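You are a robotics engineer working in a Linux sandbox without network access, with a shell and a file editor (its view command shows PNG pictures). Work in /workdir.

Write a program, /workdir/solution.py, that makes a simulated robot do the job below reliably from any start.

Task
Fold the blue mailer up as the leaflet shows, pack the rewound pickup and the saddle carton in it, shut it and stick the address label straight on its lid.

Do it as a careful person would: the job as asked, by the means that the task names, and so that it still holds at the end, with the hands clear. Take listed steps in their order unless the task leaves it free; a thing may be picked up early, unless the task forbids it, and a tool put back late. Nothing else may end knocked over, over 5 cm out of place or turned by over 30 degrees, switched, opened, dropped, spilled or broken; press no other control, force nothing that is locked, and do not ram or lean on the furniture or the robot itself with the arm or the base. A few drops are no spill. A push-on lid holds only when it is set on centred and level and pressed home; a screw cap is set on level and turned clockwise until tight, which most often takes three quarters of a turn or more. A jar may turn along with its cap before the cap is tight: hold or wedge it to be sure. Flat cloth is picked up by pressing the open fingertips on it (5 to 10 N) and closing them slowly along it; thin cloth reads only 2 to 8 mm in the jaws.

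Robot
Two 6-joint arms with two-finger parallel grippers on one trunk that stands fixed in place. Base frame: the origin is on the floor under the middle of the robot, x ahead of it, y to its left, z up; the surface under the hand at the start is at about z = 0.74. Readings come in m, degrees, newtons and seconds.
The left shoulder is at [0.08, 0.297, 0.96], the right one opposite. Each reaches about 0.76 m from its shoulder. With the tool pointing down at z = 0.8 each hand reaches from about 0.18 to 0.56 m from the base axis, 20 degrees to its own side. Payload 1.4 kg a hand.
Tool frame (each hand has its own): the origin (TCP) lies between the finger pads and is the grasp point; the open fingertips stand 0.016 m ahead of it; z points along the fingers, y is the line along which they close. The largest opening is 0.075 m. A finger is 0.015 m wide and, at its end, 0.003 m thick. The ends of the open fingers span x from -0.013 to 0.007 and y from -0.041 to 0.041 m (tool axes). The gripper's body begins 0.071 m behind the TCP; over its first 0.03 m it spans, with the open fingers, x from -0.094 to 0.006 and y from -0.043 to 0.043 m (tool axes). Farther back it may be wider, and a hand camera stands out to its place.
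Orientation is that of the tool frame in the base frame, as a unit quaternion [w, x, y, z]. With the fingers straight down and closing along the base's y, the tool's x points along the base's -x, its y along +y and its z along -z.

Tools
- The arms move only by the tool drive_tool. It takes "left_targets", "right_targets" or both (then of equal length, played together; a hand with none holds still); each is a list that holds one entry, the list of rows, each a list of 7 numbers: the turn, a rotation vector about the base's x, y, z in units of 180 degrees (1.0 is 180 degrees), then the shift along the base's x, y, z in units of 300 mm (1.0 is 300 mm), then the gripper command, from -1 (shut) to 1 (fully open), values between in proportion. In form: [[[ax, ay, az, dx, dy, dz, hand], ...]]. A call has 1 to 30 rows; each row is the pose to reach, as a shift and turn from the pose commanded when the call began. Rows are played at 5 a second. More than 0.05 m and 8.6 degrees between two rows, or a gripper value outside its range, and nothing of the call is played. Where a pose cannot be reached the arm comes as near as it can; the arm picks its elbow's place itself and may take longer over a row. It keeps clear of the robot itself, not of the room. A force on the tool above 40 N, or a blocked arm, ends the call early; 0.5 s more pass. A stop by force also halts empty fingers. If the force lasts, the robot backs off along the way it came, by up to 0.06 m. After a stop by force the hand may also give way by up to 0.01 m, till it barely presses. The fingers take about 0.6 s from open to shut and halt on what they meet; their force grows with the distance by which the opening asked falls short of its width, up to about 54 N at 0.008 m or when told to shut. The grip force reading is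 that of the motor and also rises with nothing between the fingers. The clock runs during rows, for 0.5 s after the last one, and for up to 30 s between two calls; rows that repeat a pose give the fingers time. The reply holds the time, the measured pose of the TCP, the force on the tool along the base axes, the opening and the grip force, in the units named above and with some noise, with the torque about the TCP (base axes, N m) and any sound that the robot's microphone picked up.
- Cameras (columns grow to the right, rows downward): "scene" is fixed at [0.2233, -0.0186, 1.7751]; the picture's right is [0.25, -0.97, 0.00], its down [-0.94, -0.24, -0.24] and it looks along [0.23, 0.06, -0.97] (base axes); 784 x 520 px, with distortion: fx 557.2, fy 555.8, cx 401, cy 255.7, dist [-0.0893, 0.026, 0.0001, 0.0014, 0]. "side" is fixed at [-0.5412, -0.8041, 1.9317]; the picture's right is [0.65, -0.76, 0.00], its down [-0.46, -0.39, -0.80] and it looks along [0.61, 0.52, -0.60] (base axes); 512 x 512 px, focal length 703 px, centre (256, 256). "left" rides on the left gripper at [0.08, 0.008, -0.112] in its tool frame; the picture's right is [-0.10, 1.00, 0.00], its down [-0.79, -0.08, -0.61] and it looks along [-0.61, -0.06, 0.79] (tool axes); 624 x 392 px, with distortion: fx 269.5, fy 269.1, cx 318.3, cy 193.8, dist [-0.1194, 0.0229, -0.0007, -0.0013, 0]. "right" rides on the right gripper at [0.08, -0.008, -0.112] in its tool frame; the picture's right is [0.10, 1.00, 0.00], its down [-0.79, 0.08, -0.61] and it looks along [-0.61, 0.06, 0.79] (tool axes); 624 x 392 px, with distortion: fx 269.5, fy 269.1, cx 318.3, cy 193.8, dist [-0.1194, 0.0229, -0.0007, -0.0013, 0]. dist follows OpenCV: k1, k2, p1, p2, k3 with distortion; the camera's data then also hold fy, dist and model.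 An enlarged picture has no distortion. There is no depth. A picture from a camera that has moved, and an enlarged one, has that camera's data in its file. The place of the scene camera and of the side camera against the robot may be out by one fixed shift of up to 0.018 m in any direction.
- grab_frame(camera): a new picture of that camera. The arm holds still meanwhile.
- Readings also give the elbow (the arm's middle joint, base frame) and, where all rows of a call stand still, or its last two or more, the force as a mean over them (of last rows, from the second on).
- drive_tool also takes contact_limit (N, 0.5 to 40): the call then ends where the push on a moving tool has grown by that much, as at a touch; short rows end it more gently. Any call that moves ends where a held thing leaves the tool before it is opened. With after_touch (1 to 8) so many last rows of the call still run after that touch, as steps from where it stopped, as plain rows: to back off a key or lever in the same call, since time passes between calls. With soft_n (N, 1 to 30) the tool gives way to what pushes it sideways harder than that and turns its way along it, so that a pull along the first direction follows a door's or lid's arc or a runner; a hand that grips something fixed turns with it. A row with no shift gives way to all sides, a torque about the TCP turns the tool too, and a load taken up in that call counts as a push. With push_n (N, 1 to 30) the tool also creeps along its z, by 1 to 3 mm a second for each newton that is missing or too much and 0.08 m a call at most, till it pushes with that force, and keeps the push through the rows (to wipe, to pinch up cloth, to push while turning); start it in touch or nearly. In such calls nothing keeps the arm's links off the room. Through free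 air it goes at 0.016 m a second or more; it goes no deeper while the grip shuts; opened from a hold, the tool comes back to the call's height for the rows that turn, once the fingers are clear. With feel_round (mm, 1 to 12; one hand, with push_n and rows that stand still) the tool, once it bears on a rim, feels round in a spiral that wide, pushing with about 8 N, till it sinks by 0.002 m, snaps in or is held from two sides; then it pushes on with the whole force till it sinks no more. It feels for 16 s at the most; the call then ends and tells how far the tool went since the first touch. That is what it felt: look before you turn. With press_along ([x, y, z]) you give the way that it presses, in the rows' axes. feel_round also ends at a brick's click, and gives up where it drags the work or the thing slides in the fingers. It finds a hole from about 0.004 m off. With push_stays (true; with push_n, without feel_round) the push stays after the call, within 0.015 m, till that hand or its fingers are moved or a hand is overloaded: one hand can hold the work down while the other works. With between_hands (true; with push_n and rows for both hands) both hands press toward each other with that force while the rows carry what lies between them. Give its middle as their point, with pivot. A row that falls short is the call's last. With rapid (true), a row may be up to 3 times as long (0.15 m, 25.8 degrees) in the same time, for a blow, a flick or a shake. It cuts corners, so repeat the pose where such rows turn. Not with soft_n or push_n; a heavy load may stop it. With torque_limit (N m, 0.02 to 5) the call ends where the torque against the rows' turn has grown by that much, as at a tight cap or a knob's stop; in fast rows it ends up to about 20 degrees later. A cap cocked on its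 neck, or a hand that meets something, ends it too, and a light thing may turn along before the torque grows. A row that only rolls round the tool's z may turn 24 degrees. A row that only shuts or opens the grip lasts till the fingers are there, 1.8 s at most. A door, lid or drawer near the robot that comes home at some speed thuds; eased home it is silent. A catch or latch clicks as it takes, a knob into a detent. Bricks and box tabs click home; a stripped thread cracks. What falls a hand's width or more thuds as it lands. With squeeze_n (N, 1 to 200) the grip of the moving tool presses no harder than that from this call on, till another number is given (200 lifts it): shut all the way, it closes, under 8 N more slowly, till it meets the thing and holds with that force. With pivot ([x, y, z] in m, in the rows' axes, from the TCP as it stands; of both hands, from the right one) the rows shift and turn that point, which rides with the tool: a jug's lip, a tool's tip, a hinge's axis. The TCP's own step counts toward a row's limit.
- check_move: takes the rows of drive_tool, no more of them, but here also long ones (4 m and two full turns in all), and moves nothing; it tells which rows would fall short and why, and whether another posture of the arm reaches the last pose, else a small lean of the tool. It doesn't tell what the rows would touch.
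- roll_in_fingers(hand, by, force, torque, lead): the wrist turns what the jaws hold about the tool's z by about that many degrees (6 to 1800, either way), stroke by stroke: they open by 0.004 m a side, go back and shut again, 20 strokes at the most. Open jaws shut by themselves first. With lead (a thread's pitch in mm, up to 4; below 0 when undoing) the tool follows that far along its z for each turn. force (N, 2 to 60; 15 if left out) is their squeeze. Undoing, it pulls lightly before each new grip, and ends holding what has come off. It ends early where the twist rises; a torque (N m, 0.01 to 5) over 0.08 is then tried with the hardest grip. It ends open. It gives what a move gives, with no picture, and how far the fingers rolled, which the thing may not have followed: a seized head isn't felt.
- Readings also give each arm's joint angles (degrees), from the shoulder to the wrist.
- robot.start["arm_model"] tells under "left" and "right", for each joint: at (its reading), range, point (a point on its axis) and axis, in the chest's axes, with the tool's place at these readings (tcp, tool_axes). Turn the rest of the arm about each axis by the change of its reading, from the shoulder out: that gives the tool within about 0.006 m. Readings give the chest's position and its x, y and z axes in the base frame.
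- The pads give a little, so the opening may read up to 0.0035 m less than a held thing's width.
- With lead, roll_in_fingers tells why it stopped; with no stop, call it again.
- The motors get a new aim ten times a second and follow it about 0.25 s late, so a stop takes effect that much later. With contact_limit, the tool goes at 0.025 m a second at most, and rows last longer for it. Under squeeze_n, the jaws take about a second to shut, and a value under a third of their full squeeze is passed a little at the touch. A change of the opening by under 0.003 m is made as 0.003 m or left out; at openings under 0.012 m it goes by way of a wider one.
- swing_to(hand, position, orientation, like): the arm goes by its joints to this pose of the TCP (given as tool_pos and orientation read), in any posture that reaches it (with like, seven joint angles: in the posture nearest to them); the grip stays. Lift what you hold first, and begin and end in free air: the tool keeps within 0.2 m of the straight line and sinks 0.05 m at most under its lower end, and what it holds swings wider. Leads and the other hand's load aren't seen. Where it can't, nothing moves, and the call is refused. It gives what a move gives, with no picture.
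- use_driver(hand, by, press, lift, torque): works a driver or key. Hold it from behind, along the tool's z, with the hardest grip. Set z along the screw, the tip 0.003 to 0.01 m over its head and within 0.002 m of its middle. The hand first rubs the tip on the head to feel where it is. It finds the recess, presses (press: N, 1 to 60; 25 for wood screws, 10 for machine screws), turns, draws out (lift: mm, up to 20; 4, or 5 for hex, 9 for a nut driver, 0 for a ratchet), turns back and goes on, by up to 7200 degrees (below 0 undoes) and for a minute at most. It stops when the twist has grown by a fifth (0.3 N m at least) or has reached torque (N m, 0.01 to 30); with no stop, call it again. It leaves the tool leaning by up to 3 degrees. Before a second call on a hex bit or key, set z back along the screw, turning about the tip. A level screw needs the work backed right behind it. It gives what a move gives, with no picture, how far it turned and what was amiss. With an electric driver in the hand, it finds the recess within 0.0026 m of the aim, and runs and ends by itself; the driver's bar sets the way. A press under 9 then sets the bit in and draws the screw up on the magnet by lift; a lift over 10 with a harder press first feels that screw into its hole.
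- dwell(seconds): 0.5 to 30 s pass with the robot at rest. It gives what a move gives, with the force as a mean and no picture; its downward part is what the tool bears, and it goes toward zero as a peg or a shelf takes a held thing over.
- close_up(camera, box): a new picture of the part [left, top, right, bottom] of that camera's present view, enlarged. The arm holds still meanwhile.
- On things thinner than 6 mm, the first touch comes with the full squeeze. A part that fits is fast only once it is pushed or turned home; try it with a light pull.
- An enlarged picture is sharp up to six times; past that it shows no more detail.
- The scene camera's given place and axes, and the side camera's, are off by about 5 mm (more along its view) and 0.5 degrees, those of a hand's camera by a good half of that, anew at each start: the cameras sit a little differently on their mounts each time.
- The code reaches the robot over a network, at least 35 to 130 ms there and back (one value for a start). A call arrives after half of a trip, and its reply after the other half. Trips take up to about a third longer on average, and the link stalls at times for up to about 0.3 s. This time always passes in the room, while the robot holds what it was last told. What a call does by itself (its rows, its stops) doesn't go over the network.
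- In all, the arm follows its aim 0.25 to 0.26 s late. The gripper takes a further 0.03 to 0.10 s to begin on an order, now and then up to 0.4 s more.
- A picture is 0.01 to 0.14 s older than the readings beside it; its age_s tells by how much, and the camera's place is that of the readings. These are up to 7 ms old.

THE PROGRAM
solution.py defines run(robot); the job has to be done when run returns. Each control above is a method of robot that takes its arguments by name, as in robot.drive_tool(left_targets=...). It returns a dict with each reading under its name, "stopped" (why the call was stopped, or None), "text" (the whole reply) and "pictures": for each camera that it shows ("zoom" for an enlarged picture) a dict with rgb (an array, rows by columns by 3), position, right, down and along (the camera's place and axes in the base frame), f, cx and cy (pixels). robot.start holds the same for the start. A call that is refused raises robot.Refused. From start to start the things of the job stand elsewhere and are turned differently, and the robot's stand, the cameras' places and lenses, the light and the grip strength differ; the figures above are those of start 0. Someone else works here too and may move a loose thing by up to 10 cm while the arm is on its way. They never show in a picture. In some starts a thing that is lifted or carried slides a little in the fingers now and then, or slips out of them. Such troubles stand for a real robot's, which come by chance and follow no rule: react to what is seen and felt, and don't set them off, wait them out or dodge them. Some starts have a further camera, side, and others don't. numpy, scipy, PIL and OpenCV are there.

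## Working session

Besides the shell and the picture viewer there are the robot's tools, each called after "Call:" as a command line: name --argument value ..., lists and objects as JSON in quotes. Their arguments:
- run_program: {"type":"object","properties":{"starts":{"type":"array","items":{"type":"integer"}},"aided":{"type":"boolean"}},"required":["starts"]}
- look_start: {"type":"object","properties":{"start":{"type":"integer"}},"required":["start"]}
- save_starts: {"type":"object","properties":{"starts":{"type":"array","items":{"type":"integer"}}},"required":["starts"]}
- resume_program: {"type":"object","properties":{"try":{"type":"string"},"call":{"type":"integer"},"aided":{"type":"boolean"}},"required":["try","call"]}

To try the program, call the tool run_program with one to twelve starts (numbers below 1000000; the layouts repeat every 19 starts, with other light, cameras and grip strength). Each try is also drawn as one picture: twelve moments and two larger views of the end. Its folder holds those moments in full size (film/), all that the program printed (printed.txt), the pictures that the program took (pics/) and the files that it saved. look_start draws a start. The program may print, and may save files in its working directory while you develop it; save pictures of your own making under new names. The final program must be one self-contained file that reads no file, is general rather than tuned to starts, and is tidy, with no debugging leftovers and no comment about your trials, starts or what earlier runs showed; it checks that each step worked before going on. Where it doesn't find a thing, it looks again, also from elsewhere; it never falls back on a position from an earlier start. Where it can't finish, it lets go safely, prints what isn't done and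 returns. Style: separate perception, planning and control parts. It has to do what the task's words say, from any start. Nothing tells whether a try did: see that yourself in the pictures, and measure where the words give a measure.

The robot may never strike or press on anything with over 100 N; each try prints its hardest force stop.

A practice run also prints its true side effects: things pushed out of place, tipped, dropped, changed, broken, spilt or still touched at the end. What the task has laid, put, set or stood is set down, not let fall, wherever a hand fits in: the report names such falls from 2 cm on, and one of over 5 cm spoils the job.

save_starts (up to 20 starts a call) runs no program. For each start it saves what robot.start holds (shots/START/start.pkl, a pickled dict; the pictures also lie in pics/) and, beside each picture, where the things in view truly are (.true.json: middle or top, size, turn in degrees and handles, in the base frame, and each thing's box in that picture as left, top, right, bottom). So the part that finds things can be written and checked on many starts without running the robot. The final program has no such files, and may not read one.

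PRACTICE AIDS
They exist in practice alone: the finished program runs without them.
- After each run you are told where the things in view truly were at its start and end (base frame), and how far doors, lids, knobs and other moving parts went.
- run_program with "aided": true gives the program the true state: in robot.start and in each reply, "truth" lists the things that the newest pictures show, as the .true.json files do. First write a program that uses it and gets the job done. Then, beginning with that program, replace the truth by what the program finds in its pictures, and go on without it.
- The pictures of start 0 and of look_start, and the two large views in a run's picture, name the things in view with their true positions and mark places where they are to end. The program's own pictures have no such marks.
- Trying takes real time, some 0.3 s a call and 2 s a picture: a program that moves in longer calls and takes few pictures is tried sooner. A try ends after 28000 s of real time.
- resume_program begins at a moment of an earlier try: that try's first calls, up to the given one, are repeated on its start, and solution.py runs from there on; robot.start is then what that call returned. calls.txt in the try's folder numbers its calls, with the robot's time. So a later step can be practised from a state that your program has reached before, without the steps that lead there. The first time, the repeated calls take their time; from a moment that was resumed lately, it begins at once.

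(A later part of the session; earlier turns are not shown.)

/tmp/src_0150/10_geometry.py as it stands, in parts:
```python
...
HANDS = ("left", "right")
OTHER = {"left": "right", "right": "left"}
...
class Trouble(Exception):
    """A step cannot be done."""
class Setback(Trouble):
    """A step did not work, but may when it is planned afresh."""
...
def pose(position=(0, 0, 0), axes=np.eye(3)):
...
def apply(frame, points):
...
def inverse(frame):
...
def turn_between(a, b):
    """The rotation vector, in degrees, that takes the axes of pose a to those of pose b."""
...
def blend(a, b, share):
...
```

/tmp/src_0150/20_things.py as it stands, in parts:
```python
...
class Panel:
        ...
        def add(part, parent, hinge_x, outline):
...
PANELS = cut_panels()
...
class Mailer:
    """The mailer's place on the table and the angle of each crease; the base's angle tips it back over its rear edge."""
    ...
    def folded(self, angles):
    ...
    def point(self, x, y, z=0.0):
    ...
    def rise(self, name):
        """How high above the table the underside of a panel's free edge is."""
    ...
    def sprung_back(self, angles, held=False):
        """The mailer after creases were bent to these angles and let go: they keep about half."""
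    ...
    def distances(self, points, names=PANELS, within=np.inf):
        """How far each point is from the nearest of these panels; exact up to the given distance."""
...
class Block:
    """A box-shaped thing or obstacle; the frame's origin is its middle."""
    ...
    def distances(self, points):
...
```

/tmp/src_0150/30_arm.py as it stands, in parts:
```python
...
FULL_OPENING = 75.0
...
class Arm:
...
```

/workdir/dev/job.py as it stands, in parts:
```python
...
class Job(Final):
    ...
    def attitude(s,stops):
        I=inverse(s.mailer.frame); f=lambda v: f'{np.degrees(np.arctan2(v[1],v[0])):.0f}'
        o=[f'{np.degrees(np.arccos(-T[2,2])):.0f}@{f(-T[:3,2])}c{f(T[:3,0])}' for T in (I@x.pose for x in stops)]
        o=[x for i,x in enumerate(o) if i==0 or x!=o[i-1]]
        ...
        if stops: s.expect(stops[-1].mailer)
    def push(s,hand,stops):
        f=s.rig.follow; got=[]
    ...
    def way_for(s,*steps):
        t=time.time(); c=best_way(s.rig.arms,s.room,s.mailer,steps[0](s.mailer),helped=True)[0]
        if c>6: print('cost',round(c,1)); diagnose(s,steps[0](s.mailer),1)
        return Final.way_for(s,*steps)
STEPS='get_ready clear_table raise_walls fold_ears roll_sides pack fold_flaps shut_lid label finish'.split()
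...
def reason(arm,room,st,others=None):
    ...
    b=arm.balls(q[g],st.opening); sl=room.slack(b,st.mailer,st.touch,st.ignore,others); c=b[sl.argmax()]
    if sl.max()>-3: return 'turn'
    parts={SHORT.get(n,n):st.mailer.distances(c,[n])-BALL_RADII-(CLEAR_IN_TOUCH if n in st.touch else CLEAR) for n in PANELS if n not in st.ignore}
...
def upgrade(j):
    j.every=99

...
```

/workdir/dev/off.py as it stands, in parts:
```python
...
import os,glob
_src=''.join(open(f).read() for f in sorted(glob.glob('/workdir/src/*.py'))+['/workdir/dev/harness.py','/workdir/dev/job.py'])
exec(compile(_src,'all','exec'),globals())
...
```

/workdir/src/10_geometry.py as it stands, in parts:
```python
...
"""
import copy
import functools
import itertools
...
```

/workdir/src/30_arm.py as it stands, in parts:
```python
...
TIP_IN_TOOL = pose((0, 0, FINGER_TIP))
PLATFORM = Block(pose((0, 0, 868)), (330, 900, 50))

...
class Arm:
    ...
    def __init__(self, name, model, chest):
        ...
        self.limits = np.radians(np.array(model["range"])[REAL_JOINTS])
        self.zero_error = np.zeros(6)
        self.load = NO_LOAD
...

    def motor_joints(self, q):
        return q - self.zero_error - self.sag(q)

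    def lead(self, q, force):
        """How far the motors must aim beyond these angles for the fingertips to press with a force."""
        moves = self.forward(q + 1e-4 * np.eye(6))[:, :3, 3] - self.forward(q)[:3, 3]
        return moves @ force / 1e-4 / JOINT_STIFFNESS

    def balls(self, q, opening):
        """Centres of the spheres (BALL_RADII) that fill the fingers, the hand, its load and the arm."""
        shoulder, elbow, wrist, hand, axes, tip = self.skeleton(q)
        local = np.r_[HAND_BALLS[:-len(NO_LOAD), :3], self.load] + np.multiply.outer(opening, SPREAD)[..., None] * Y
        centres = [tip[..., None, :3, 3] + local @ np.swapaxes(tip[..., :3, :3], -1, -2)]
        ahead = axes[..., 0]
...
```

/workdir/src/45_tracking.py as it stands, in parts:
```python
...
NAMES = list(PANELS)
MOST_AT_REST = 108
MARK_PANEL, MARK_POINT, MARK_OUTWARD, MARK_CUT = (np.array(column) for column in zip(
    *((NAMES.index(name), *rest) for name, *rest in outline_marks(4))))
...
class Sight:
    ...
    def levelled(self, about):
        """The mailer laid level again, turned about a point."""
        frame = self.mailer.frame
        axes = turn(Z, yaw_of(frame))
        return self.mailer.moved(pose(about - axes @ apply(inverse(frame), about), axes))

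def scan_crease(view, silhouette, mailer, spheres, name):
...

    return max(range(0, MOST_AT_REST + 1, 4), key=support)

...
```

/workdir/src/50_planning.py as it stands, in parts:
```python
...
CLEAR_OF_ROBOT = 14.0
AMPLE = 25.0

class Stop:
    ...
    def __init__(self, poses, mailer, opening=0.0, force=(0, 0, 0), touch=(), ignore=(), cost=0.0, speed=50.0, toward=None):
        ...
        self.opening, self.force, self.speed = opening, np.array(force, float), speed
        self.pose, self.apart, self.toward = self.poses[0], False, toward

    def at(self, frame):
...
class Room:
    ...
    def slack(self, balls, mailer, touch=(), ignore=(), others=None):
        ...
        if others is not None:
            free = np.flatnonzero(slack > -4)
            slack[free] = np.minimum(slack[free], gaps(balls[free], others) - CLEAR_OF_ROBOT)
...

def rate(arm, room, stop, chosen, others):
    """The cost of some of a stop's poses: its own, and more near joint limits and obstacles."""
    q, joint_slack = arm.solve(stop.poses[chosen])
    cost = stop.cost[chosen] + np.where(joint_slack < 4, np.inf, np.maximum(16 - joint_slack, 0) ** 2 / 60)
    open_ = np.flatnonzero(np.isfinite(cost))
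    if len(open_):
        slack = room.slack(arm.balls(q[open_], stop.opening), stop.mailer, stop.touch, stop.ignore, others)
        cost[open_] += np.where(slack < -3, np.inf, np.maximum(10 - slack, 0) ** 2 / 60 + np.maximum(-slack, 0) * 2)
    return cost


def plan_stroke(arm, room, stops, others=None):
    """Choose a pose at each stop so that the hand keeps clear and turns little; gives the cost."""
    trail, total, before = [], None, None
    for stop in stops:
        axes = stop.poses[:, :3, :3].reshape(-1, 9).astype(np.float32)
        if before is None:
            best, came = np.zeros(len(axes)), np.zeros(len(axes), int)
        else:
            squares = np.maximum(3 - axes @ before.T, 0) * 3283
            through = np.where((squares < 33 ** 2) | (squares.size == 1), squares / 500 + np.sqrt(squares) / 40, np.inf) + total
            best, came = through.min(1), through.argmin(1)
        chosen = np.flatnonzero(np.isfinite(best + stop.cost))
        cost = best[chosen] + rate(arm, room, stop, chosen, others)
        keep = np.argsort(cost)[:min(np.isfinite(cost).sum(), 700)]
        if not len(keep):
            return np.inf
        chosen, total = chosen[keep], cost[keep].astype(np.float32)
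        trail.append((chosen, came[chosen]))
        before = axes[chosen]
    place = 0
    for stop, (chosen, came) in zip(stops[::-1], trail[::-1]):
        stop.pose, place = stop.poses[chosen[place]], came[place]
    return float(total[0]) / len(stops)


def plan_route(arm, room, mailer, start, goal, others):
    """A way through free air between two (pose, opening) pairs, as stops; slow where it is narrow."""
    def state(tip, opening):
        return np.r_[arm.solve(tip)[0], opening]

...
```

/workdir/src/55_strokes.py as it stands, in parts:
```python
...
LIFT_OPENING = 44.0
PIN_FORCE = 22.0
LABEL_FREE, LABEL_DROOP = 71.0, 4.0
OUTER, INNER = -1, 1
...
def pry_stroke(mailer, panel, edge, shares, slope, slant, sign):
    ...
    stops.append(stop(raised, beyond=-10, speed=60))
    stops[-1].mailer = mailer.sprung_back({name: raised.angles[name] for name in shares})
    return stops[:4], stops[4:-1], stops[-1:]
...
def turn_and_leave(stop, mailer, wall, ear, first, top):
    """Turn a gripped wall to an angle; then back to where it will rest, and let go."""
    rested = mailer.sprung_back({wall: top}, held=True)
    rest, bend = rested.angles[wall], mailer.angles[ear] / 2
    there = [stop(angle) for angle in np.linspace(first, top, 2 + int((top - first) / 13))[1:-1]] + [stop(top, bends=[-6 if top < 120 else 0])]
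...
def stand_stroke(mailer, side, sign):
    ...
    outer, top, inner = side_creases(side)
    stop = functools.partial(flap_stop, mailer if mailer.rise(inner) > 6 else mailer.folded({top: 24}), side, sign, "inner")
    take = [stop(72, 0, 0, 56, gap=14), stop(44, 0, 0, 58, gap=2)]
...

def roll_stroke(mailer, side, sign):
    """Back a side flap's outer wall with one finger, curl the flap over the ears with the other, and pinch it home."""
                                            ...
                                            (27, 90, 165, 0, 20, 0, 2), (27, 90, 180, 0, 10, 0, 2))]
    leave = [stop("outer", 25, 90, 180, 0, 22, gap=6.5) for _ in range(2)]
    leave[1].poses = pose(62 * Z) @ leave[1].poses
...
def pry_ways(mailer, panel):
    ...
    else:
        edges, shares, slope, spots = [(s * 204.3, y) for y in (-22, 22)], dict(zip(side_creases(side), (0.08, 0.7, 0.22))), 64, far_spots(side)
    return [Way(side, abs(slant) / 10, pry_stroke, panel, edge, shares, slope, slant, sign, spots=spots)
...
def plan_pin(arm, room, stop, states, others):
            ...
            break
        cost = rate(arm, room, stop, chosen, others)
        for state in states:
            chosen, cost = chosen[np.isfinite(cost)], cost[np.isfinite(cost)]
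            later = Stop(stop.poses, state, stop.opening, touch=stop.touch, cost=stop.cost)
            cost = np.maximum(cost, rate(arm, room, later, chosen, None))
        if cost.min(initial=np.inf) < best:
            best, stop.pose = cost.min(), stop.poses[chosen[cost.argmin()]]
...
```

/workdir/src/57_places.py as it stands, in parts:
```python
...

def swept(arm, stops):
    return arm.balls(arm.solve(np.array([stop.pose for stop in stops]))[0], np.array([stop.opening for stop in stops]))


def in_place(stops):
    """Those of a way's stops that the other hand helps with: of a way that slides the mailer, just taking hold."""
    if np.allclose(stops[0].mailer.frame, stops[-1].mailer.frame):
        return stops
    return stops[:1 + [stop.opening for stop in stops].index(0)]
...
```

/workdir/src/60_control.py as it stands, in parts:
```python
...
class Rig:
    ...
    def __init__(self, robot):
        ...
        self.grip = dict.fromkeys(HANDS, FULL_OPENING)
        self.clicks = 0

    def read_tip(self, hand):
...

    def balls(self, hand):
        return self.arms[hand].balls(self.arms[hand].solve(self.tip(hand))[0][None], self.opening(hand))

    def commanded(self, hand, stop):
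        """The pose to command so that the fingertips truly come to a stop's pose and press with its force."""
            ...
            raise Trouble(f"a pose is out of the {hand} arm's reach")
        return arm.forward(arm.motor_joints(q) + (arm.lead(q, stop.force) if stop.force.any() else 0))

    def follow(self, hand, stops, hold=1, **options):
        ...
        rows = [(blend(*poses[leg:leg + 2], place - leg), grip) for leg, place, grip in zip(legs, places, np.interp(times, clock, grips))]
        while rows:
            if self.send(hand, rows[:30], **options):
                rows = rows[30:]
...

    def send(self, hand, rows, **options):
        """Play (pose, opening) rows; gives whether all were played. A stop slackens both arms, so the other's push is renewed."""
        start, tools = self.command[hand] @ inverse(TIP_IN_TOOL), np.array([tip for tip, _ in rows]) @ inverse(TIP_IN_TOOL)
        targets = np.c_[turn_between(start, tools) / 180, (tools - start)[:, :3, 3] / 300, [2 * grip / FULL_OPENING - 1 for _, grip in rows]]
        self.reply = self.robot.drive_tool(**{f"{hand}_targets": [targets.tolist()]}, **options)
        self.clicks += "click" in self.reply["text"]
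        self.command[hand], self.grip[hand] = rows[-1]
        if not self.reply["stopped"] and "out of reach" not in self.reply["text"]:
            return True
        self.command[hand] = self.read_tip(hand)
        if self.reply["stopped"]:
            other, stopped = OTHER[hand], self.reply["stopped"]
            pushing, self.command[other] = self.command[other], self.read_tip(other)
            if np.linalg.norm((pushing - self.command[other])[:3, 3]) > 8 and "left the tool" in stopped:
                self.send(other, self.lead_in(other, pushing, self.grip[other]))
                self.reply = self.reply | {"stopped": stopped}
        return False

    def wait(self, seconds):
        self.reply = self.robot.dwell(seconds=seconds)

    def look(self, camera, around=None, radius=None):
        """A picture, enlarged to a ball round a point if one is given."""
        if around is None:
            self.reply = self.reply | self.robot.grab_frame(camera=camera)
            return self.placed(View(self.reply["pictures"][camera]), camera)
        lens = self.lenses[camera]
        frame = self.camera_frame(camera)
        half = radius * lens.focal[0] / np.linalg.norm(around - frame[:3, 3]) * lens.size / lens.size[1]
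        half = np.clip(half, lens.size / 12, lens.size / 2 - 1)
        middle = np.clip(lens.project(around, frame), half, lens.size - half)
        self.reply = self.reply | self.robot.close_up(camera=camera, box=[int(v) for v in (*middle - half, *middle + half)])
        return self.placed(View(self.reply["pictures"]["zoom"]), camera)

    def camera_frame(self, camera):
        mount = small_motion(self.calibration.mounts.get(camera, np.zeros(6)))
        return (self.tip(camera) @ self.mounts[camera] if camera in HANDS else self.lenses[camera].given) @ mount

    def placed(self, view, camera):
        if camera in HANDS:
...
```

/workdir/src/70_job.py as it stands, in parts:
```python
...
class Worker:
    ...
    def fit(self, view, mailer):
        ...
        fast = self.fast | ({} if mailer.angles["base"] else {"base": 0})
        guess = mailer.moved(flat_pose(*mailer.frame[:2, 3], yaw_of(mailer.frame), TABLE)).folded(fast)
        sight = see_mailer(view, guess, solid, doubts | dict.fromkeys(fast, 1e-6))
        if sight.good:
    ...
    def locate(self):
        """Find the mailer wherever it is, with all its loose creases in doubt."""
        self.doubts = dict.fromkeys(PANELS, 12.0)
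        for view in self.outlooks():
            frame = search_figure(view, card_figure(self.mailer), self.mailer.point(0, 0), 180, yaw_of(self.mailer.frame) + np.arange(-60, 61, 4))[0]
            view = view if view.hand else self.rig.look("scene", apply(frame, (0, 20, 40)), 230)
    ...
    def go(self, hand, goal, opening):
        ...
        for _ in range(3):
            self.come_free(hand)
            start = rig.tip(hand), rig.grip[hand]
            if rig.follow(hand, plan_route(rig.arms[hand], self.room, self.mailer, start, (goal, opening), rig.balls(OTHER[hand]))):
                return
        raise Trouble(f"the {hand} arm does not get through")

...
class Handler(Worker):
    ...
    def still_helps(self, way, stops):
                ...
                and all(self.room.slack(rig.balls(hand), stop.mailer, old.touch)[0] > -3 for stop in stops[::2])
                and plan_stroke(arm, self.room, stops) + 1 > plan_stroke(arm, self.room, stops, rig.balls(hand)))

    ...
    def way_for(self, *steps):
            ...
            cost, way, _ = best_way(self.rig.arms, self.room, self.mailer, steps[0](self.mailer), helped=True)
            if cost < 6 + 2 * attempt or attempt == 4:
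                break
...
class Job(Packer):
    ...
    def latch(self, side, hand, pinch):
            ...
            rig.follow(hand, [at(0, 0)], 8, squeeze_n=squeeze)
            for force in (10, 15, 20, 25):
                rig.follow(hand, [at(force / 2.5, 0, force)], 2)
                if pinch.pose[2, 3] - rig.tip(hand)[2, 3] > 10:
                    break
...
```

```bash
cd /workdir && python3 - <<'E'
def sub(p,old,new,n=1):
    s=open(p).read(); assert s.count(old)>=1,(p,old); s=s.replace(old,new) if n==0 else s.replace(old,new,n); open(p,'w').write(s)
open('/workdir/dev/ed.py','w').write('''def sub(p,old,new,n=1):
    p='/workdir/'+p; s=open(p).read(); assert s.count(old)>=1,(p,old[:60]); s=s.replace(old,new) if n==0 else s.replace(old,new,n); open(p,'w').write(s)
def between(p,a,b,new):
    p='/workdir/'+p; s=open(p).read(); i=s.index(a); k=s.index(b,i) if b else len(s); open(p,'w').write(s[:i]+new+s[k:])
''')
import sys; sys.path.insert(0,'dev')
from ed import *
sub('src/30_arm.py','PLATFORM = Block(pose((0, 0, 868)), (330, 900, 50))','PLATFORM = Block(pose((0, 0, 820)), (306, 900, 66))\nMOST_ELBOW = np.radians(156)')
sub('src/30_arm.py','''        self.zero_error = np.zeros(6)''','''        self.limits[2, 1] = min(self.limits[2, 1], MOST_ELBOW)
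        self.zero_error = np.zeros(6)''')
between('src/30_arm.py','    def motor_joints','    def balls','''    def lead(self, q, force):
        """How far the motors must aim beyond these angles for the fingertips to press with a force."""
        moves = self.forward(q[..., None, :] + 1e-4 * np.eye(6))[..., :3, 3] - self.forward(q)[..., None, :3, 3]
        return moves @ force / 1e-4 / JOINT_STIFFNESS

    def aim(self, q, force):
        """The motors' angles that bring the joints to q while the fingertips press with a force."""
        return q - self.zero_error - self.sag(q) + (self.lead(q, force) if force.any() else 0)

''')
p='src/50_planning.py'
sub(p,'AMPLE = 25.0','AMPLE, LEAST = 25.0, -6.0\nFIRM = 6.0')
sub(p,'free = np.flatnonzero(slack > -4)','free = np.flatnonzero(slack > LEAST)')
between(p,'def rate(','def plan_route','''def rate(arm, room, stop, chosen, others):
    """What speaks against some of a stop's poses: nearness to joint limits and obstacles.

    For a firm push the motors aim well beyond the pose, and the robot refuses aims that would meet itself."""
    q, joint_slack = arm.solve(stop.poses[chosen])
    cost = np.where(joint_slack < 3, np.inf, np.maximum(16 - joint_slack, 0) ** 2 / 50)
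    open_ = np.flatnonzero(np.isfinite(cost))
    if len(open_):
        slack = room.slack(arm.balls(q[open_], stop.opening), stop.mailer, stop.touch, stop.ignore, others)
        if np.linalg.norm(stop.force) > FIRM and (slack > LEAST).any():
            balls = arm.balls(arm.aim(q[open_[slack > LEAST]], stop.force), stop.opening)
            apart = (PLATFORM.distances(balls.reshape(-1, 3)).reshape(len(balls), -1) - BALL_RADII).min(1)
            apart = apart if others is None else np.minimum(apart, gaps(balls, others) + 5)
            slack[slack > LEAST] = np.minimum(slack[slack > LEAST], apart - CLEAR_OF_ROBOT)
        cost[open_] += np.where(slack <= LEAST, np.inf, np.maximum(10 - slack, 0) ** 2 / 60 + np.maximum(-slack, 0) * 2)
    return cost


def plan_stroke(arm, room, stops, others=None):
    """Choose a pose at each stop so that the hand keeps clear and turns little; gives the cost, in which the worst stop counts more."""
    trail, total, before = [], None, None
    for stop in stops:
        axes = stop.poses[:, :3, :3].reshape(-1, 9).astype(np.float32)
        if before is None:
            best, came = np.zeros(len(axes)), np.zeros(len(axes), int)
        else:
            squares = np.maximum(3 - axes @ before.T, 0) * 3283
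            through = np.where((squares < 33 ** 2) | (squares.size == 1), squares / 500 + np.sqrt(squares) / 40, np.inf) + total
            best, came = through.min(1), through.argmin(1)
        chosen = np.flatnonzero(np.isfinite(best + stop.cost))
        tightness = rate(arm, room, stop, chosen, others)
        cost = best[chosen] + stop.cost[chosen] + tightness
        keep = np.argsort(cost)[:min(np.isfinite(cost).sum(), 700)]
        if not len(keep):
            return np.inf
        chosen, total = chosen[keep], cost[keep].astype(np.float32)
        trail.append((chosen, came[chosen], tightness[keep]))
        before = axes[chosen]
    place, worst = 0, 0
    for stop, (chosen, came, tightness) in zip(stops[::-1], trail[::-1]):
        stop.pose, worst, place = stop.poses[chosen[place]], max(worst, tightness[place]), came[place]
    return float(total[0] / len(stops) + worst / 4)


''')
p='src/55_strokes.py'
between(p,'        cost = rate(arm, room, stop, chosen, others)','        if cost.min(initial','''        cost = rate(arm, room, stop, chosen, others)
        for state in states:
            chosen, cost = chosen[np.isfinite(cost)], cost[np.isfinite(cost)]
            cost = np.maximum(cost, rate(arm, room, Stop(stop.poses, state, stop.opening, touch=stop.touch), chosen, None))
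        cost += stop.cost[chosen]
''')
# expectations
sub(p,'mailer.sprung_back({name: raised.angles[name] for name in shares})','mailer.sprung_back({name: (0.7 if len(shares) == 1 else 1) * raised.angles[name] for name in shares})')
sub(p,'(0.08, 0.7, 0.22)','(0.03, 0.34, 0.63)')
sub(p,'''    rested = mailer.sprung_back({wall: top}, held=True)
''','''    rested = mailer.sprung_back({wall: top}, held=True).folded({ear: min(mailer.angles[ear], 8)})
''')
between(p,'''    stop = functools.partial(flap_stop, mailer if mailer.rise(inner)''','def roll_stroke','''    stop = functools.partial(flap_stop, mailer.folded({top: 7, inner: 15}), side, sign, "inner")
    take = [stop(72, 0, 0, 56, gap=14), stop(44, 0, 0, 58, gap=2)]
    there = [stop(*row) for row in ((33, 10, 36, 58, 0, 0.5, 1), (21, 22, 42, 60, 0, 1, 1), (13, 40, 45, 60, 0, 2, 0.5),
                                    (13, 62, 48, 60, 0, 2, 0), (13, 78, 50, 60, 0, 2, -0.5), (13, 90, 52, 60, 0, 2, -1))]
    back = [stop(13, 70, 40, 60, speed=60), stop(13, 48, 30, 60, gap=12, speed=60)]
    back[-1].mailer = back[-1].mailer.folded({outer: 50, top: 10, inner: 20})
    return take, there, back


''')
sub(p,'''    leave = [stop("outer", 25, 90, 180, 0, 22, gap=6.5) for _ in range(2)]''','''    curl[-1].peak = -LATCH_FORCES[-2] * Z
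    leave = [stop("outer", 25, 90, 180, 0, 22, gap=6.5) for _ in range(2)]''')
sub(p,'PIN_FORCE = 22.0','PIN_FORCE = 22.0\nLATCH_FORCES = (10, 15, 20, 25)')
p='src/50_planning.py'
sub(p,'''        self.pose, self.apart, self.toward = self.poses[0], False, toward
''','''        self.pose, self.apart, self.toward, self.peak = self.poses[0], False, toward, None
''')
sub(p,'''        if np.linalg.norm(stop.force) > FIRM and (slack > LEAST).any():
            balls = arm.balls(arm.aim(q[open_[slack > LEAST]], stop.force), stop.opening)''','''        force = stop.force if stop.peak is None else stop.peak
        if np.linalg.norm(force) > FIRM and (slack > LEAST).any():
            balls = arm.balls(arm.aim(q[open_[slack > LEAST]], force), stop.opening)''')
p='src/57_places.py'
between(p,'def swept','def in_place','''def swept(arm, stops):
    """The arm's spheres at some stops, also where it aims at those with a firm push."""
    postures = [(arm.solve(stop.pose)[0], stop) for stop in stops]
    postures += [(arm.aim(q, stop.force), stop) for q, stop in postures if np.linalg.norm(stop.force) > FIRM]
    return arm.balls(np.array([q for q, _ in postures]), np.array([stop.opening for _, stop in postures]))


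''')
p='src/60_control.py'
sub(p,"arm.forward(arm.motor_joints(q) + (arm.lead(q, stop.force) if stop.force.any() else 0))","arm.forward(arm.aim(q, stop.force))")
sub(p,"        self.clicks = 0\n","        self.unsure = set()\n        self.clicks = 0\n")
sub(p,'''    def commanded(self''','''    def claims(self, hand):
        """The spheres that the other arm has to keep clear of: where this one is, and where it is told to be."""
        arm = self.arms[hand]
        return np.concatenate([self.balls(hand), arm.balls(arm.solve(self.command[hand])[0][None], self.opening(hand))])

    def commanded(self''')
between(p,'        while rows:\n','    def push','''        nudges = 0
        while rows:
            played, why = self.send(hand, rows[:30], **options)
            rows = rows[played:]
            if "would meet" in why and nudges < 6:
                nudges, away = nudges + 1, X if "body" in why else self.arms[hand].mirror * Y
                rows = [(pose((3 + nudges) * max(1 - i / 10, 0) * away) @ tip, grip) for i, (tip, grip) in enumerate(rows)]
            elif why and "left the tool" not in why:
                return False
            if why:
                rows = self.lead_in(hand, *rows[0]) + rows[1:]
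        return True

''')
between(p,'    def send','    def wait','''    def send(self, hand, rows, **options):
        """Play (pose, opening) rows; gives how many were played and, if not all, why."""
        before = self.command[hand]
        start, tools = before @ inverse(TIP_IN_TOOL), np.array([tip for tip, _ in rows]) @ inverse(TIP_IN_TOOL)
        targets = np.c_[turn_between(start, tools) / 180, (tools - start)[:, :3, 3] / 300, [2 * grip / FULL_OPENING - 1 for _, grip in rows]]
        self.reply = self.robot.drive_tool(**{f"{hand}_targets": [targets.tolist()]}, **options)
        self.clicks += "click" in self.reply["text"]
        short = re.search(r"out of reach.*?row (\\d+)(.*?)(?:short by ([\\d.]+) m|$)", self.reply["text"], re.M)
        why = self.reply["stopped"] or (short[0] if short else "")
        row = re.search(r"row (\\d+)", why)
        last = min(int(row[1]), len(rows)) - 1 if row else len(rows) - 1
        self.command[hand], self.grip[hand] = rows[last]
        if self.reply["stopped"]:
            self.take_readings(renew=OTHER[hand] if "left the tool" in why else None)
        elif short:
            before = rows[last - 1][0] if last else before
            step = np.linalg.norm((self.command[hand] - before)[:3, 3]) + 1e-6
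            self.command[hand] = blend(self.command[hand], before, min(1000 * float(short[3] or 0) / step, 1))
            self.unsure.add(hand)
        return last + (not why), why

    def take_readings(self, renew):
        """After a stop both arms are told to stay where they are; one of them may have its push renewed."""
        pushing, self.command = self.command, {hand: self.read_tip(hand) for hand in HANDS}
        self.unsure.clear()
        if renew and np.linalg.norm((pushing[renew] - self.command[renew])[:3, 3]) > 8:
            self.send(renew, self.lead_in(renew, pushing[renew], self.grip[renew]))

    def settle(self, hand):
        """After a row that fell short it is not known just where a hand is told to be; in free air, tell it anew."""
        if hand in self.unsure:
            tip = self.read_tip(hand)
            with contextlib.suppress(self.robot.Refused):
                self.reply = self.robot.swing_to(hand=hand, position=self.reply[f"{hand}_tool_pos"], like=self.reply[f"{hand}_joint angles"],
                                                 orientation=self.reply[f"{hand}_orientation"])
            self.command[hand] = tip
            self.unsure.remove(hand)

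''')
sub('src/10_geometry.py','import copy\n','import contextlib\nimport copy\n')
p='src/70_job.py'
sub(p,'''            self.come_free(hand)
            start''','''            self.come_free(hand)
            rig.settle(hand)
            start''')
sub(p,'rig.balls(OTHER[hand])','rig.claims(OTHER[hand])',0)
sub(p,'plan_stroke(arm, self.room, stops, rig.balls(hand)))','plan_stroke(arm, self.room, stops, rig.claims(hand)))')
sub(p,'raise Trouble(f"the {hand} arm does not get through")','raise Setback(f"the {hand} arm does not get through")')
sub(p,'''            for force in (10, 15, 20, 25):''','''            for force in LATCH_FORCES:''')
sub(p,'''                if pinch.pose[2, 3] - rig.tip(hand)[2, 3] > 10:''','''                if rig.clicks > clicks or pinch.pose[2, 3] - rig.tip(hand)[2, 3] > 10:''')
sub(p,'''.folded(fast)
            self.doubts = sight.doubts''','''.folded(fast)
            self.doubts = sight.doubts''')
sub(p,'''        """Find the mailer wherever it is, with all its loose creases in doubt."""
        self.doubts = dict.fromkeys(PANELS, 12.0)
        for view in self.outlooks():
''','''        """Find the mailer wherever it is, with its loose creases more and more in doubt."""
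        for looks, view in enumerate(self.outlooks()):
            self.doubts = {name: max(doubt, min(5 + 5 * looks, 12)) for name, doubt in self.doubts.items()}
''')
sub(p,'cost < 6 + 2 * attempt','cost < 7 + 2 * attempt')
p='src/45_tracking.py'
sub(p,'MOST_AT_REST = 108\n','MOST_AT_REST = {name: 106 if name.endswith(("ear", "inner", "wing", "tuck")) else 92 for name in PANELS}\n')
sub(p,'range(0, MOST_AT_REST + 1, 4)','range(0, MOST_AT_REST[name] + 1, 4)')
sub(p,'''        return self.mailer.moved(pose(about - axes @ apply(inverse(frame), about), axes))''','''        angles = {name: np.clip(angle, 0, MOST_AT_REST[name]) for name, angle in self.mailer.angles.items()}
        return Mailer(pose(about - axes @ apply(inverse(frame), about), axes), angles)''')
sub(p,'"""The mailer laid level again, turned about a point."""','"""The mailer laid level again, turned about a point, with its creases within what is possible."""')
p='dev/job.py'
sub(p,"np.arccos(-T[2,2])","np.arccos(min(-T[2,2],1))",0)
sub(p,"    j.every=99","    j.every=99; j.rig.unsure=getattr(j.rig,'unsure',set())")
sub(p,"        if c>6: print('cost',round(c,1)); diagnose(s,steps[0](s.mailer),1)","        print('cost',round(c,1))\n        if c>7: diagnose(s,steps[0](s.mailer),1)")
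sub(p,"sl.max()>-3","sl.max()>LEAST",0)
E
grep -n "motor_joints" src/*.py dev/job.py dev/fake.py dev/dry.py; python3 -c "
import json,pickle,sys
sys.path.insert(0,'dev')
from off import *
j=job('081_start3/ck_get_ready.pkl'); print(np.degrees(j.rig.arms['left'].limits).round())"; cat dev/dry.py dev/fake.py
```

```text
[[-148.  173.]
 [ -88.  118.]
 [   2.  175.]
 [ -88.   88.]
 [   2.  178.]
 [-118.  118.]]
import sys
exec(open('/workdir/solution.py').read()); exec(open('/workdir/dev/fake.py').read()); exec(open('/workdir/dev/sv.py').read())
os.makedirs('/tmp/dry',exist_ok=True); os.chdir('/tmp/dry'); N=int(sys.argv[1])
def resume(robot,path):
    job,spy=restore(robot,'/workdir/runs/'+path); job.rig.robot=spy; job.mailer=job.mailer.folded({})
    robot.r=robot.r|{k:v for k,v in job.rig.reply.items() if k not in('truth','text')}; spy.truth=Un(open('/workdir/runs/'+path,'rb')).load()[2]
    if not hasattr(job,'things'): job.things={}; job.pins={}; job.room=layout_room(N)[0]; job.things=pickle.load(open('/workdir/dev/rooms.pkl','rb'))[N]['things']
    upgrade(job)
    for a in job.rig.arms.values(): a.load=NO_LOAD
    return job
save=Rig.look=Job.zoom=Job.show=lambda *a,**k:None
def _obs(s,*a): s.doubts=dict.fromkeys(PANELS,2.); return True
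Job.observe=_obs
Rig.tip=lambda s,h: s.want[h] if h in getattr(s,'want',{}) else s.read_tip(h)
_follow=Rig.follow
def follow(s,h,st,*a,**k):
    r=_follow(s,h,st,*a,**k); s.want=getattr(s,'want',{})|{h:st[-1].pose}; s.clicks+=1; return r
Rig.follow=follow
Job.spot=Job.holds=lambda *a:True
def checkpoint(*a): pass
f=Fake(N); run(f); print('sim s',f.rows/5)
class Fake:
    """Perfect tracking, no physics, no pictures."""
    def __init__(s,n):
        import glob
        s.start=pickle.load(open(f'/workdir/shots/{n}/start.pkl','rb')); t={}
        for f in glob.glob(f'/workdir/shots/{n}/pics/*.true.json'):
            d=json.load(open(f))
            for x in (d if isinstance(d,list) else d.get('things',d)): t[x['name']]=x
        s.start['truth']=list(t.values()); s.r={k:v for k,v in s.start.items() if k not in('pictures','truth')}; s.r['text']='time'; s.rows=0
    def drive_tool(s,**kw):
        for h in HANDS:
            if h+'_targets' in kw:
                rows=np.array(kw[h+'_targets'][0]); s.rows+=len(rows); r=rows[-1]; w,x,y,z=s.r[h+'_orientation']
                q=(Rotation.from_rotvec(r[:3]*np.pi)*Rotation.from_quat([x,y,z,w])).as_quat()
                s.r=s.r|{h+'_orientation':[q[3],*q[:3]],h+'_tool_pos':np.array(s.r[h+'_tool_pos'])+r[3:6]*.3,h+'_opening':(r[6]+1)*.0375}
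        return s.r
    def dwell(s,seconds): s.rows+=5*seconds; return s.r
def fake_job(n):
    j=Job(Fake(n)); j.mailer=Mailer(j.rig.robot.frame()); j.fix=np.eye(4); j.truth_blocks()
    for h in HANDS: j.park(h)
    return j
```

```bash
cd /workdir && ls && wc -l src/*.py dev/*.py && cat dev/mk.sh dev/full.py
```

```text
__pycache__
dev
pics
runs
shots
solution.py
src
start0
   102 src/10_geometry.py
   158 src/20_things.py
   141 src/30_arm.py
   307 src/40_perception.py
   166 src/45_tracking.py
   205 src/50_planning.py
   587 src/55_strokes.py
   184 src/57_places.py
   170 src/60_control.py
   559 src/70_job.py
    23 dev/a1.py
    17 dev/a2.py
    14 dev/a3.py
    27 dev/a4.py
    52 dev/a5.py
    18 dev/a6.py
    21 dev/a7.py
    14 dev/a8.py
    50 dev/a9.py
    14 dev/b1.py
    15 dev/b2.py
    18 dev/b3.py
    25 dev/b4.py
     8 dev/b5.py
    17 dev/b6.py
    12 dev/c1.py
     5 dev/c2.py
     8 dev/c3.py
   162 dev/cal.py
    18 dev/d1.py
    21 dev/dry.py
    18 dev/e1.py
    28 dev/e10.py
    25 dev/e11.py
    22 dev/e12.py
    22 dev/e13.py
    12 dev/e14.py
    14 dev/e15.py
    13 dev/e16.py
    12 dev/e17.py
     9 dev/e18.py
     6 dev/e19.py
    24 dev/e2.py
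     7 dev/e20.py
    12 dev/e21.py
    10 dev/e22.py
     6 dev/e23.py
     6 dev/e24.py
    11 dev/e24d.py
     7 dev/e25.py
    10 dev/e26.py
    14 dev/e27.py
     8 dev/e28.py
    17 dev/e29.py
    26 dev/e3.py
    18 dev/e30.py
    18 dev/e31.py
     5 dev/e32.py
     5 dev/e33.py
     9 dev/e34.py
     4 dev/e35.py
     4 dev/e36.py
     5 dev/e37.py
    12 dev/e38.py
    19 dev/e39.py
    23 dev/e4.py
    16 dev/e40.py
    17 dev/e41.py
    29 dev/e42.py
     3 dev/e5.py
    27 dev/e6.py
    27 dev/e7.py
    26 dev/e8.py
    20 dev/e9.py
     4 dev/ed.py
    21 dev/fake.py
     2 dev/full.py
    23 dev/geom0.py
    57 dev/harness.py
   151 dev/job.py
    91 dev/lib0.py
    43 dev/lib1.py
    47 dev/lib2.py
    27 dev/lib3.py
    13 dev/mont.py
     9 dev/off.py
     2 dev/r.py
     4 dev/sv.py
    10 dev/t1.py
    15 dev/t2.py
     5 dev/t3.py
    12 dev/t4.py
     6 dev/t5.py
     6 dev/t6.py
    15 dev/t7.py
    29 dev/t8.py
    16 dev/v1.py
    21 dev/v2.py
    13 dev/v3.py
    14 dev/v4.py
     7 dev/vw.py
    22 dev/x.py
  4449 total
#!/bin/bash
cd /workdir; cat src/*.py dev/harness.py dev/job.py "$@" > solution.py; python3 -m py_compile solution.py; date +%T
def run(robot):
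    watchdog(2400); do(Job(robot))
```

```bash
cd /workdir && cat src/60_control.py
```

```text
# ======================================================================================
# Control
# ======================================================================================

HARDEST_PUSH = 8.5


class Rig:
    """Drives the arms along true fingertip poses and takes calibrated pictures."""

    def __init__(self, robot):
        self.robot = robot
        self.reply = start = robot.start
        self.arms = {hand: Arm(hand, start["arm_model"][hand], start["chest position"]) for hand in HANDS}
        self.calibration = Calibration(self.arms)
        self.lenses = {name: View(picture) for name, picture in start["pictures"].items()}
        self.mounts = {hand: inverse(self.read_tip(hand)) @ self.lenses[hand].given for hand in HANDS}
        self.command = {hand: self.read_tip(hand) for hand in HANDS}
        self.grip = dict.fromkeys(HANDS, FULL_OPENING)
        self.unsure = set()
        self.clicks = 0

    def read_tip(self, hand):
        w, x, y, z = self.reply[f"{hand}_orientation"]
        axes = Rotation.from_quat([x, y, z, w]).as_matrix()
        return pose(1000 * np.array(self.reply[f"{hand}_tool_pos"]), axes) @ TIP_IN_TOOL

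    def motor(self, hand):
        return np.radians(np.array(self.reply[f"{hand}_joint angles"])[REAL_JOINTS])

    def tip(self, hand):
        """Where the fingertips truly are."""
        arm = self.arms[hand]
        return arm.forward(arm.true_joints(arm.solve(self.read_tip(hand))[0]))

    def opening(self, hand):
        return 1000 * self.reply[f"{hand}_opening"]

    def force(self, hand):
        return np.array(self.reply[f"{hand}_wrist_force"])

    def balls(self, hand):
        return self.arms[hand].balls(self.arms[hand].solve(self.tip(hand))[0][None], self.opening(hand))

    def claims(self, hand):
        """The spheres that the other arm has to keep clear of: where this one is, and where it is told to be."""
        arm = self.arms[hand]
        return np.concatenate([self.balls(hand), arm.balls(arm.solve(self.command[hand])[0][None], self.opening(hand))])

    def commanded(self, hand, stop):
        """The pose to command so that the fingertips truly come to a stop's pose and press with its force."""
        arm = self.arms[hand]
        q, slack = arm.solve(stop.pose)
        if slack < -12:
            raise Trouble(f"a pose is out of the {hand} arm's reach")
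        return arm.forward(arm.aim(q, stop.force))

    def follow(self, hand, stops, hold=1, **options):
        """Move a hand through some stops and keep it at the last for some rows; gives False if the robot cut the move short."""
        poses = np.array([self.command[hand]] + [self.commanded(hand, stop) for stop in stops])
        grips = np.array([self.grip[hand]] + [stop.opening for stop in stops])
        steps = np.array([stop.speed for stop in stops]) / 5
        durations = [np.linalg.norm(np.diff(poses[:, :3, 3], axis=0), axis=1) / np.minimum(steps, 42),
                     np.linalg.norm(turn_between(poses[:-1], poses[1:]), axis=1) / np.minimum(steps * 0.6, 7.5),
                     np.abs(np.diff(grips)) / (2 * steps)]
        clock = np.r_[0, np.cumsum(1e-6 + np.max(durations, 0))]
        times = np.r_[np.linspace(0, clock[-1], int(np.ceil(clock[-1])) + 1)[1:], [clock[-1]] * hold]
        places = np.interp(times, clock, np.arange(len(clock)))
        legs = np.minimum(places.astype(int), len(stops) - 1)
        rows = [(blend(*poses[leg:leg + 2], place - leg), grip) for leg, place, grip in zip(legs, places, np.interp(times, clock, grips))]
        nudges = 0
        while rows:
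            played, why = self.send(hand, rows[:30], **options)
            rows = rows[played:]
            if "would meet" in why and nudges < 6:
                nudges, away = nudges + 1, X if "body" in why else self.arms[hand].mirror * Y
                rows = [(pose((3 + nudges) * max(1 - i / 10, 0) * away) @ tip, grip) for i, (tip, grip) in enumerate(rows)]
            elif why and "left the tool" not in why:
                return False
            if why:
                rows = self.lead_in(hand, *rows[0]) + rows[1:]
        return True

    def push(self, hand, stops):
        """Follow stops that press on the card; where the fingers lag, press harder until they get there."""
        arm, more = self.arms[hand], 0.0
        for stop in stops:
            way, q = unit(stop.force if stop.toward is None else stop.toward), arm.solve(stop.pose)[0]
            give, planned = (arm.forward(q + arm.lead(q, way)) - stop.pose)[:3, 3] @ way, stop.force @ way
            for _ in range(4):
                more = np.clip(more, -planned, HARDEST_PUSH - planned)
                self.follow(hand, [Stop(stop.pose, stop.mailer, stop.opening, stop.force + more * way, speed=stop.speed)], hold=0)
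                lag, hardest = (stop.pose - self.tip(hand))[:3, 3] @ way, planned + more > HARDEST_PUSH - 0.1
                more += 0.9 * lag / give
                if lag < 3 or hardest:
                    break

    def lead_in(self, hand, tip, grip):
        """Rows from the present command to another that is near."""
        return [(blend(self.command[hand], tip, share), grip) for share in (0.25, 0.5, 0.75, 1)]

    def send(self, hand, rows, **options):
        """Play (pose, opening) rows; gives how many were played and, if not all, why."""
        before = self.command[hand]
        start, tools = before @ inverse(TIP_IN_TOOL), np.array([tip for tip, _ in rows]) @ inverse(TIP_IN_TOOL)
        targets = np.c_[turn_between(start, tools) / 180, (tools - start)[:, :3, 3] / 300, [2 * grip / FULL_OPENING - 1 for _, grip in rows]]
        self.reply = self.robot.drive_tool(**{f"{hand}_targets": [targets.tolist()]}, **options)
        self.clicks += "click" in self.reply["text"]
        short = re.search(r"out of reach.*?row (\d+)(.*?)(?:short by ([\d.]+) m|$)", self.reply["text"], re.M)
        why = self.reply["stopped"] or (short[0] if short else "")
        row = re.search(r"row (\d+)", why)
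        last = min(int(row[1]), len(rows)) - 1 if row else len(rows) - 1
        self.command[hand], self.grip[hand] = rows[last]
        if self.reply["stopped"]:
            self.take_readings(renew=OTHER[hand] if "left the tool" in why else None)
        elif short:
            before = rows[last - 1][0] if last else before
            step = np.linalg.norm((self.command[hand] - before)[:3, 3]) + 1e-6
            self.command[hand] = blend(self.command[hand], before, min(1000 * float(short[3] or 0) / step, 1))
            self.unsure.add(hand)
        return last + (not why), why

    def take_readings(self, renew):
        """After a stop both arms are told to stay where they are; one of them may have its push renewed."""
        pushing, self.command = self.command, {hand: self.read_tip(hand) for hand in HANDS}
        self.unsure.clear()
        if renew and np.linalg.norm((pushing[renew] - self.command[renew])[:3, 3]) > 8:
            self.send(renew, self.lead_in(renew, pushing[renew], self.grip[renew]))

    def settle(self, hand):
        """After a row that fell short it is not known just where a hand is told to be; in free air, tell it anew."""
        if hand in self.unsure:
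            tip = self.read_tip(hand)
            with contextlib.suppress(self.robot.Refused):
                self.reply = self.robot.swing_to(hand=hand, position=self.reply[f"{hand}_tool_pos"], like=self.reply[f"{hand}_joint angles"],
                                                 orientation=self.reply[f"{hand}_orientation"])
            self.command[hand] = tip
            self.unsure.remove(hand)

    def wait(self, seconds):
        self.reply = self.robot.dwell(seconds=seconds)

    def look(self, camera, around=None, radius=None):
        """A picture, enlarged to a ball round a point if one is given."""
        if around is None:
            self.reply = self.reply | self.robot.grab_frame(camera=camera)
            return self.placed(View(self.reply["pictures"][camera]), camera)
        lens = self.lenses[camera]
        frame = self.camera_frame(camera)
        half = radius * lens.focal[0] / np.linalg.norm(around - frame[:3, 3]) * lens.size / lens.size[1]
        half = np.clip(half, lens.size / 12, lens.size / 2 - 1)
        middle = np.clip(lens.project(around, frame), half, lens.size - half)
        self.reply = self.reply | self.robot.close_up(camera=camera, box=[int(v) for v in (*middle - half, *middle + half)])
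        return self.placed(View(self.reply["pictures"]["zoom"]), camera)

    def camera_frame(self, camera):
        mount = small_motion(self.calibration.mounts.get(camera, np.zeros(6)))
        return (self.tip(camera) @ self.mounts[camera] if camera in HANDS else self.lenses[camera].given) @ mount

    def placed(self, view, camera):
        if camera in HANDS:
            arm = self.arms[camera]
            view.hand, view.mount = camera, self.mounts[camera]
            view.motor = arm.solve(self.read_tip(camera))[0]
            view.sag = arm.sag(view.motor)
        view.frame = self.camera_frame(camera)
        view.arms = np.concatenate([np.c_[self.balls(hand)[0], BALL_RADII] for hand in HANDS])
        return view
```

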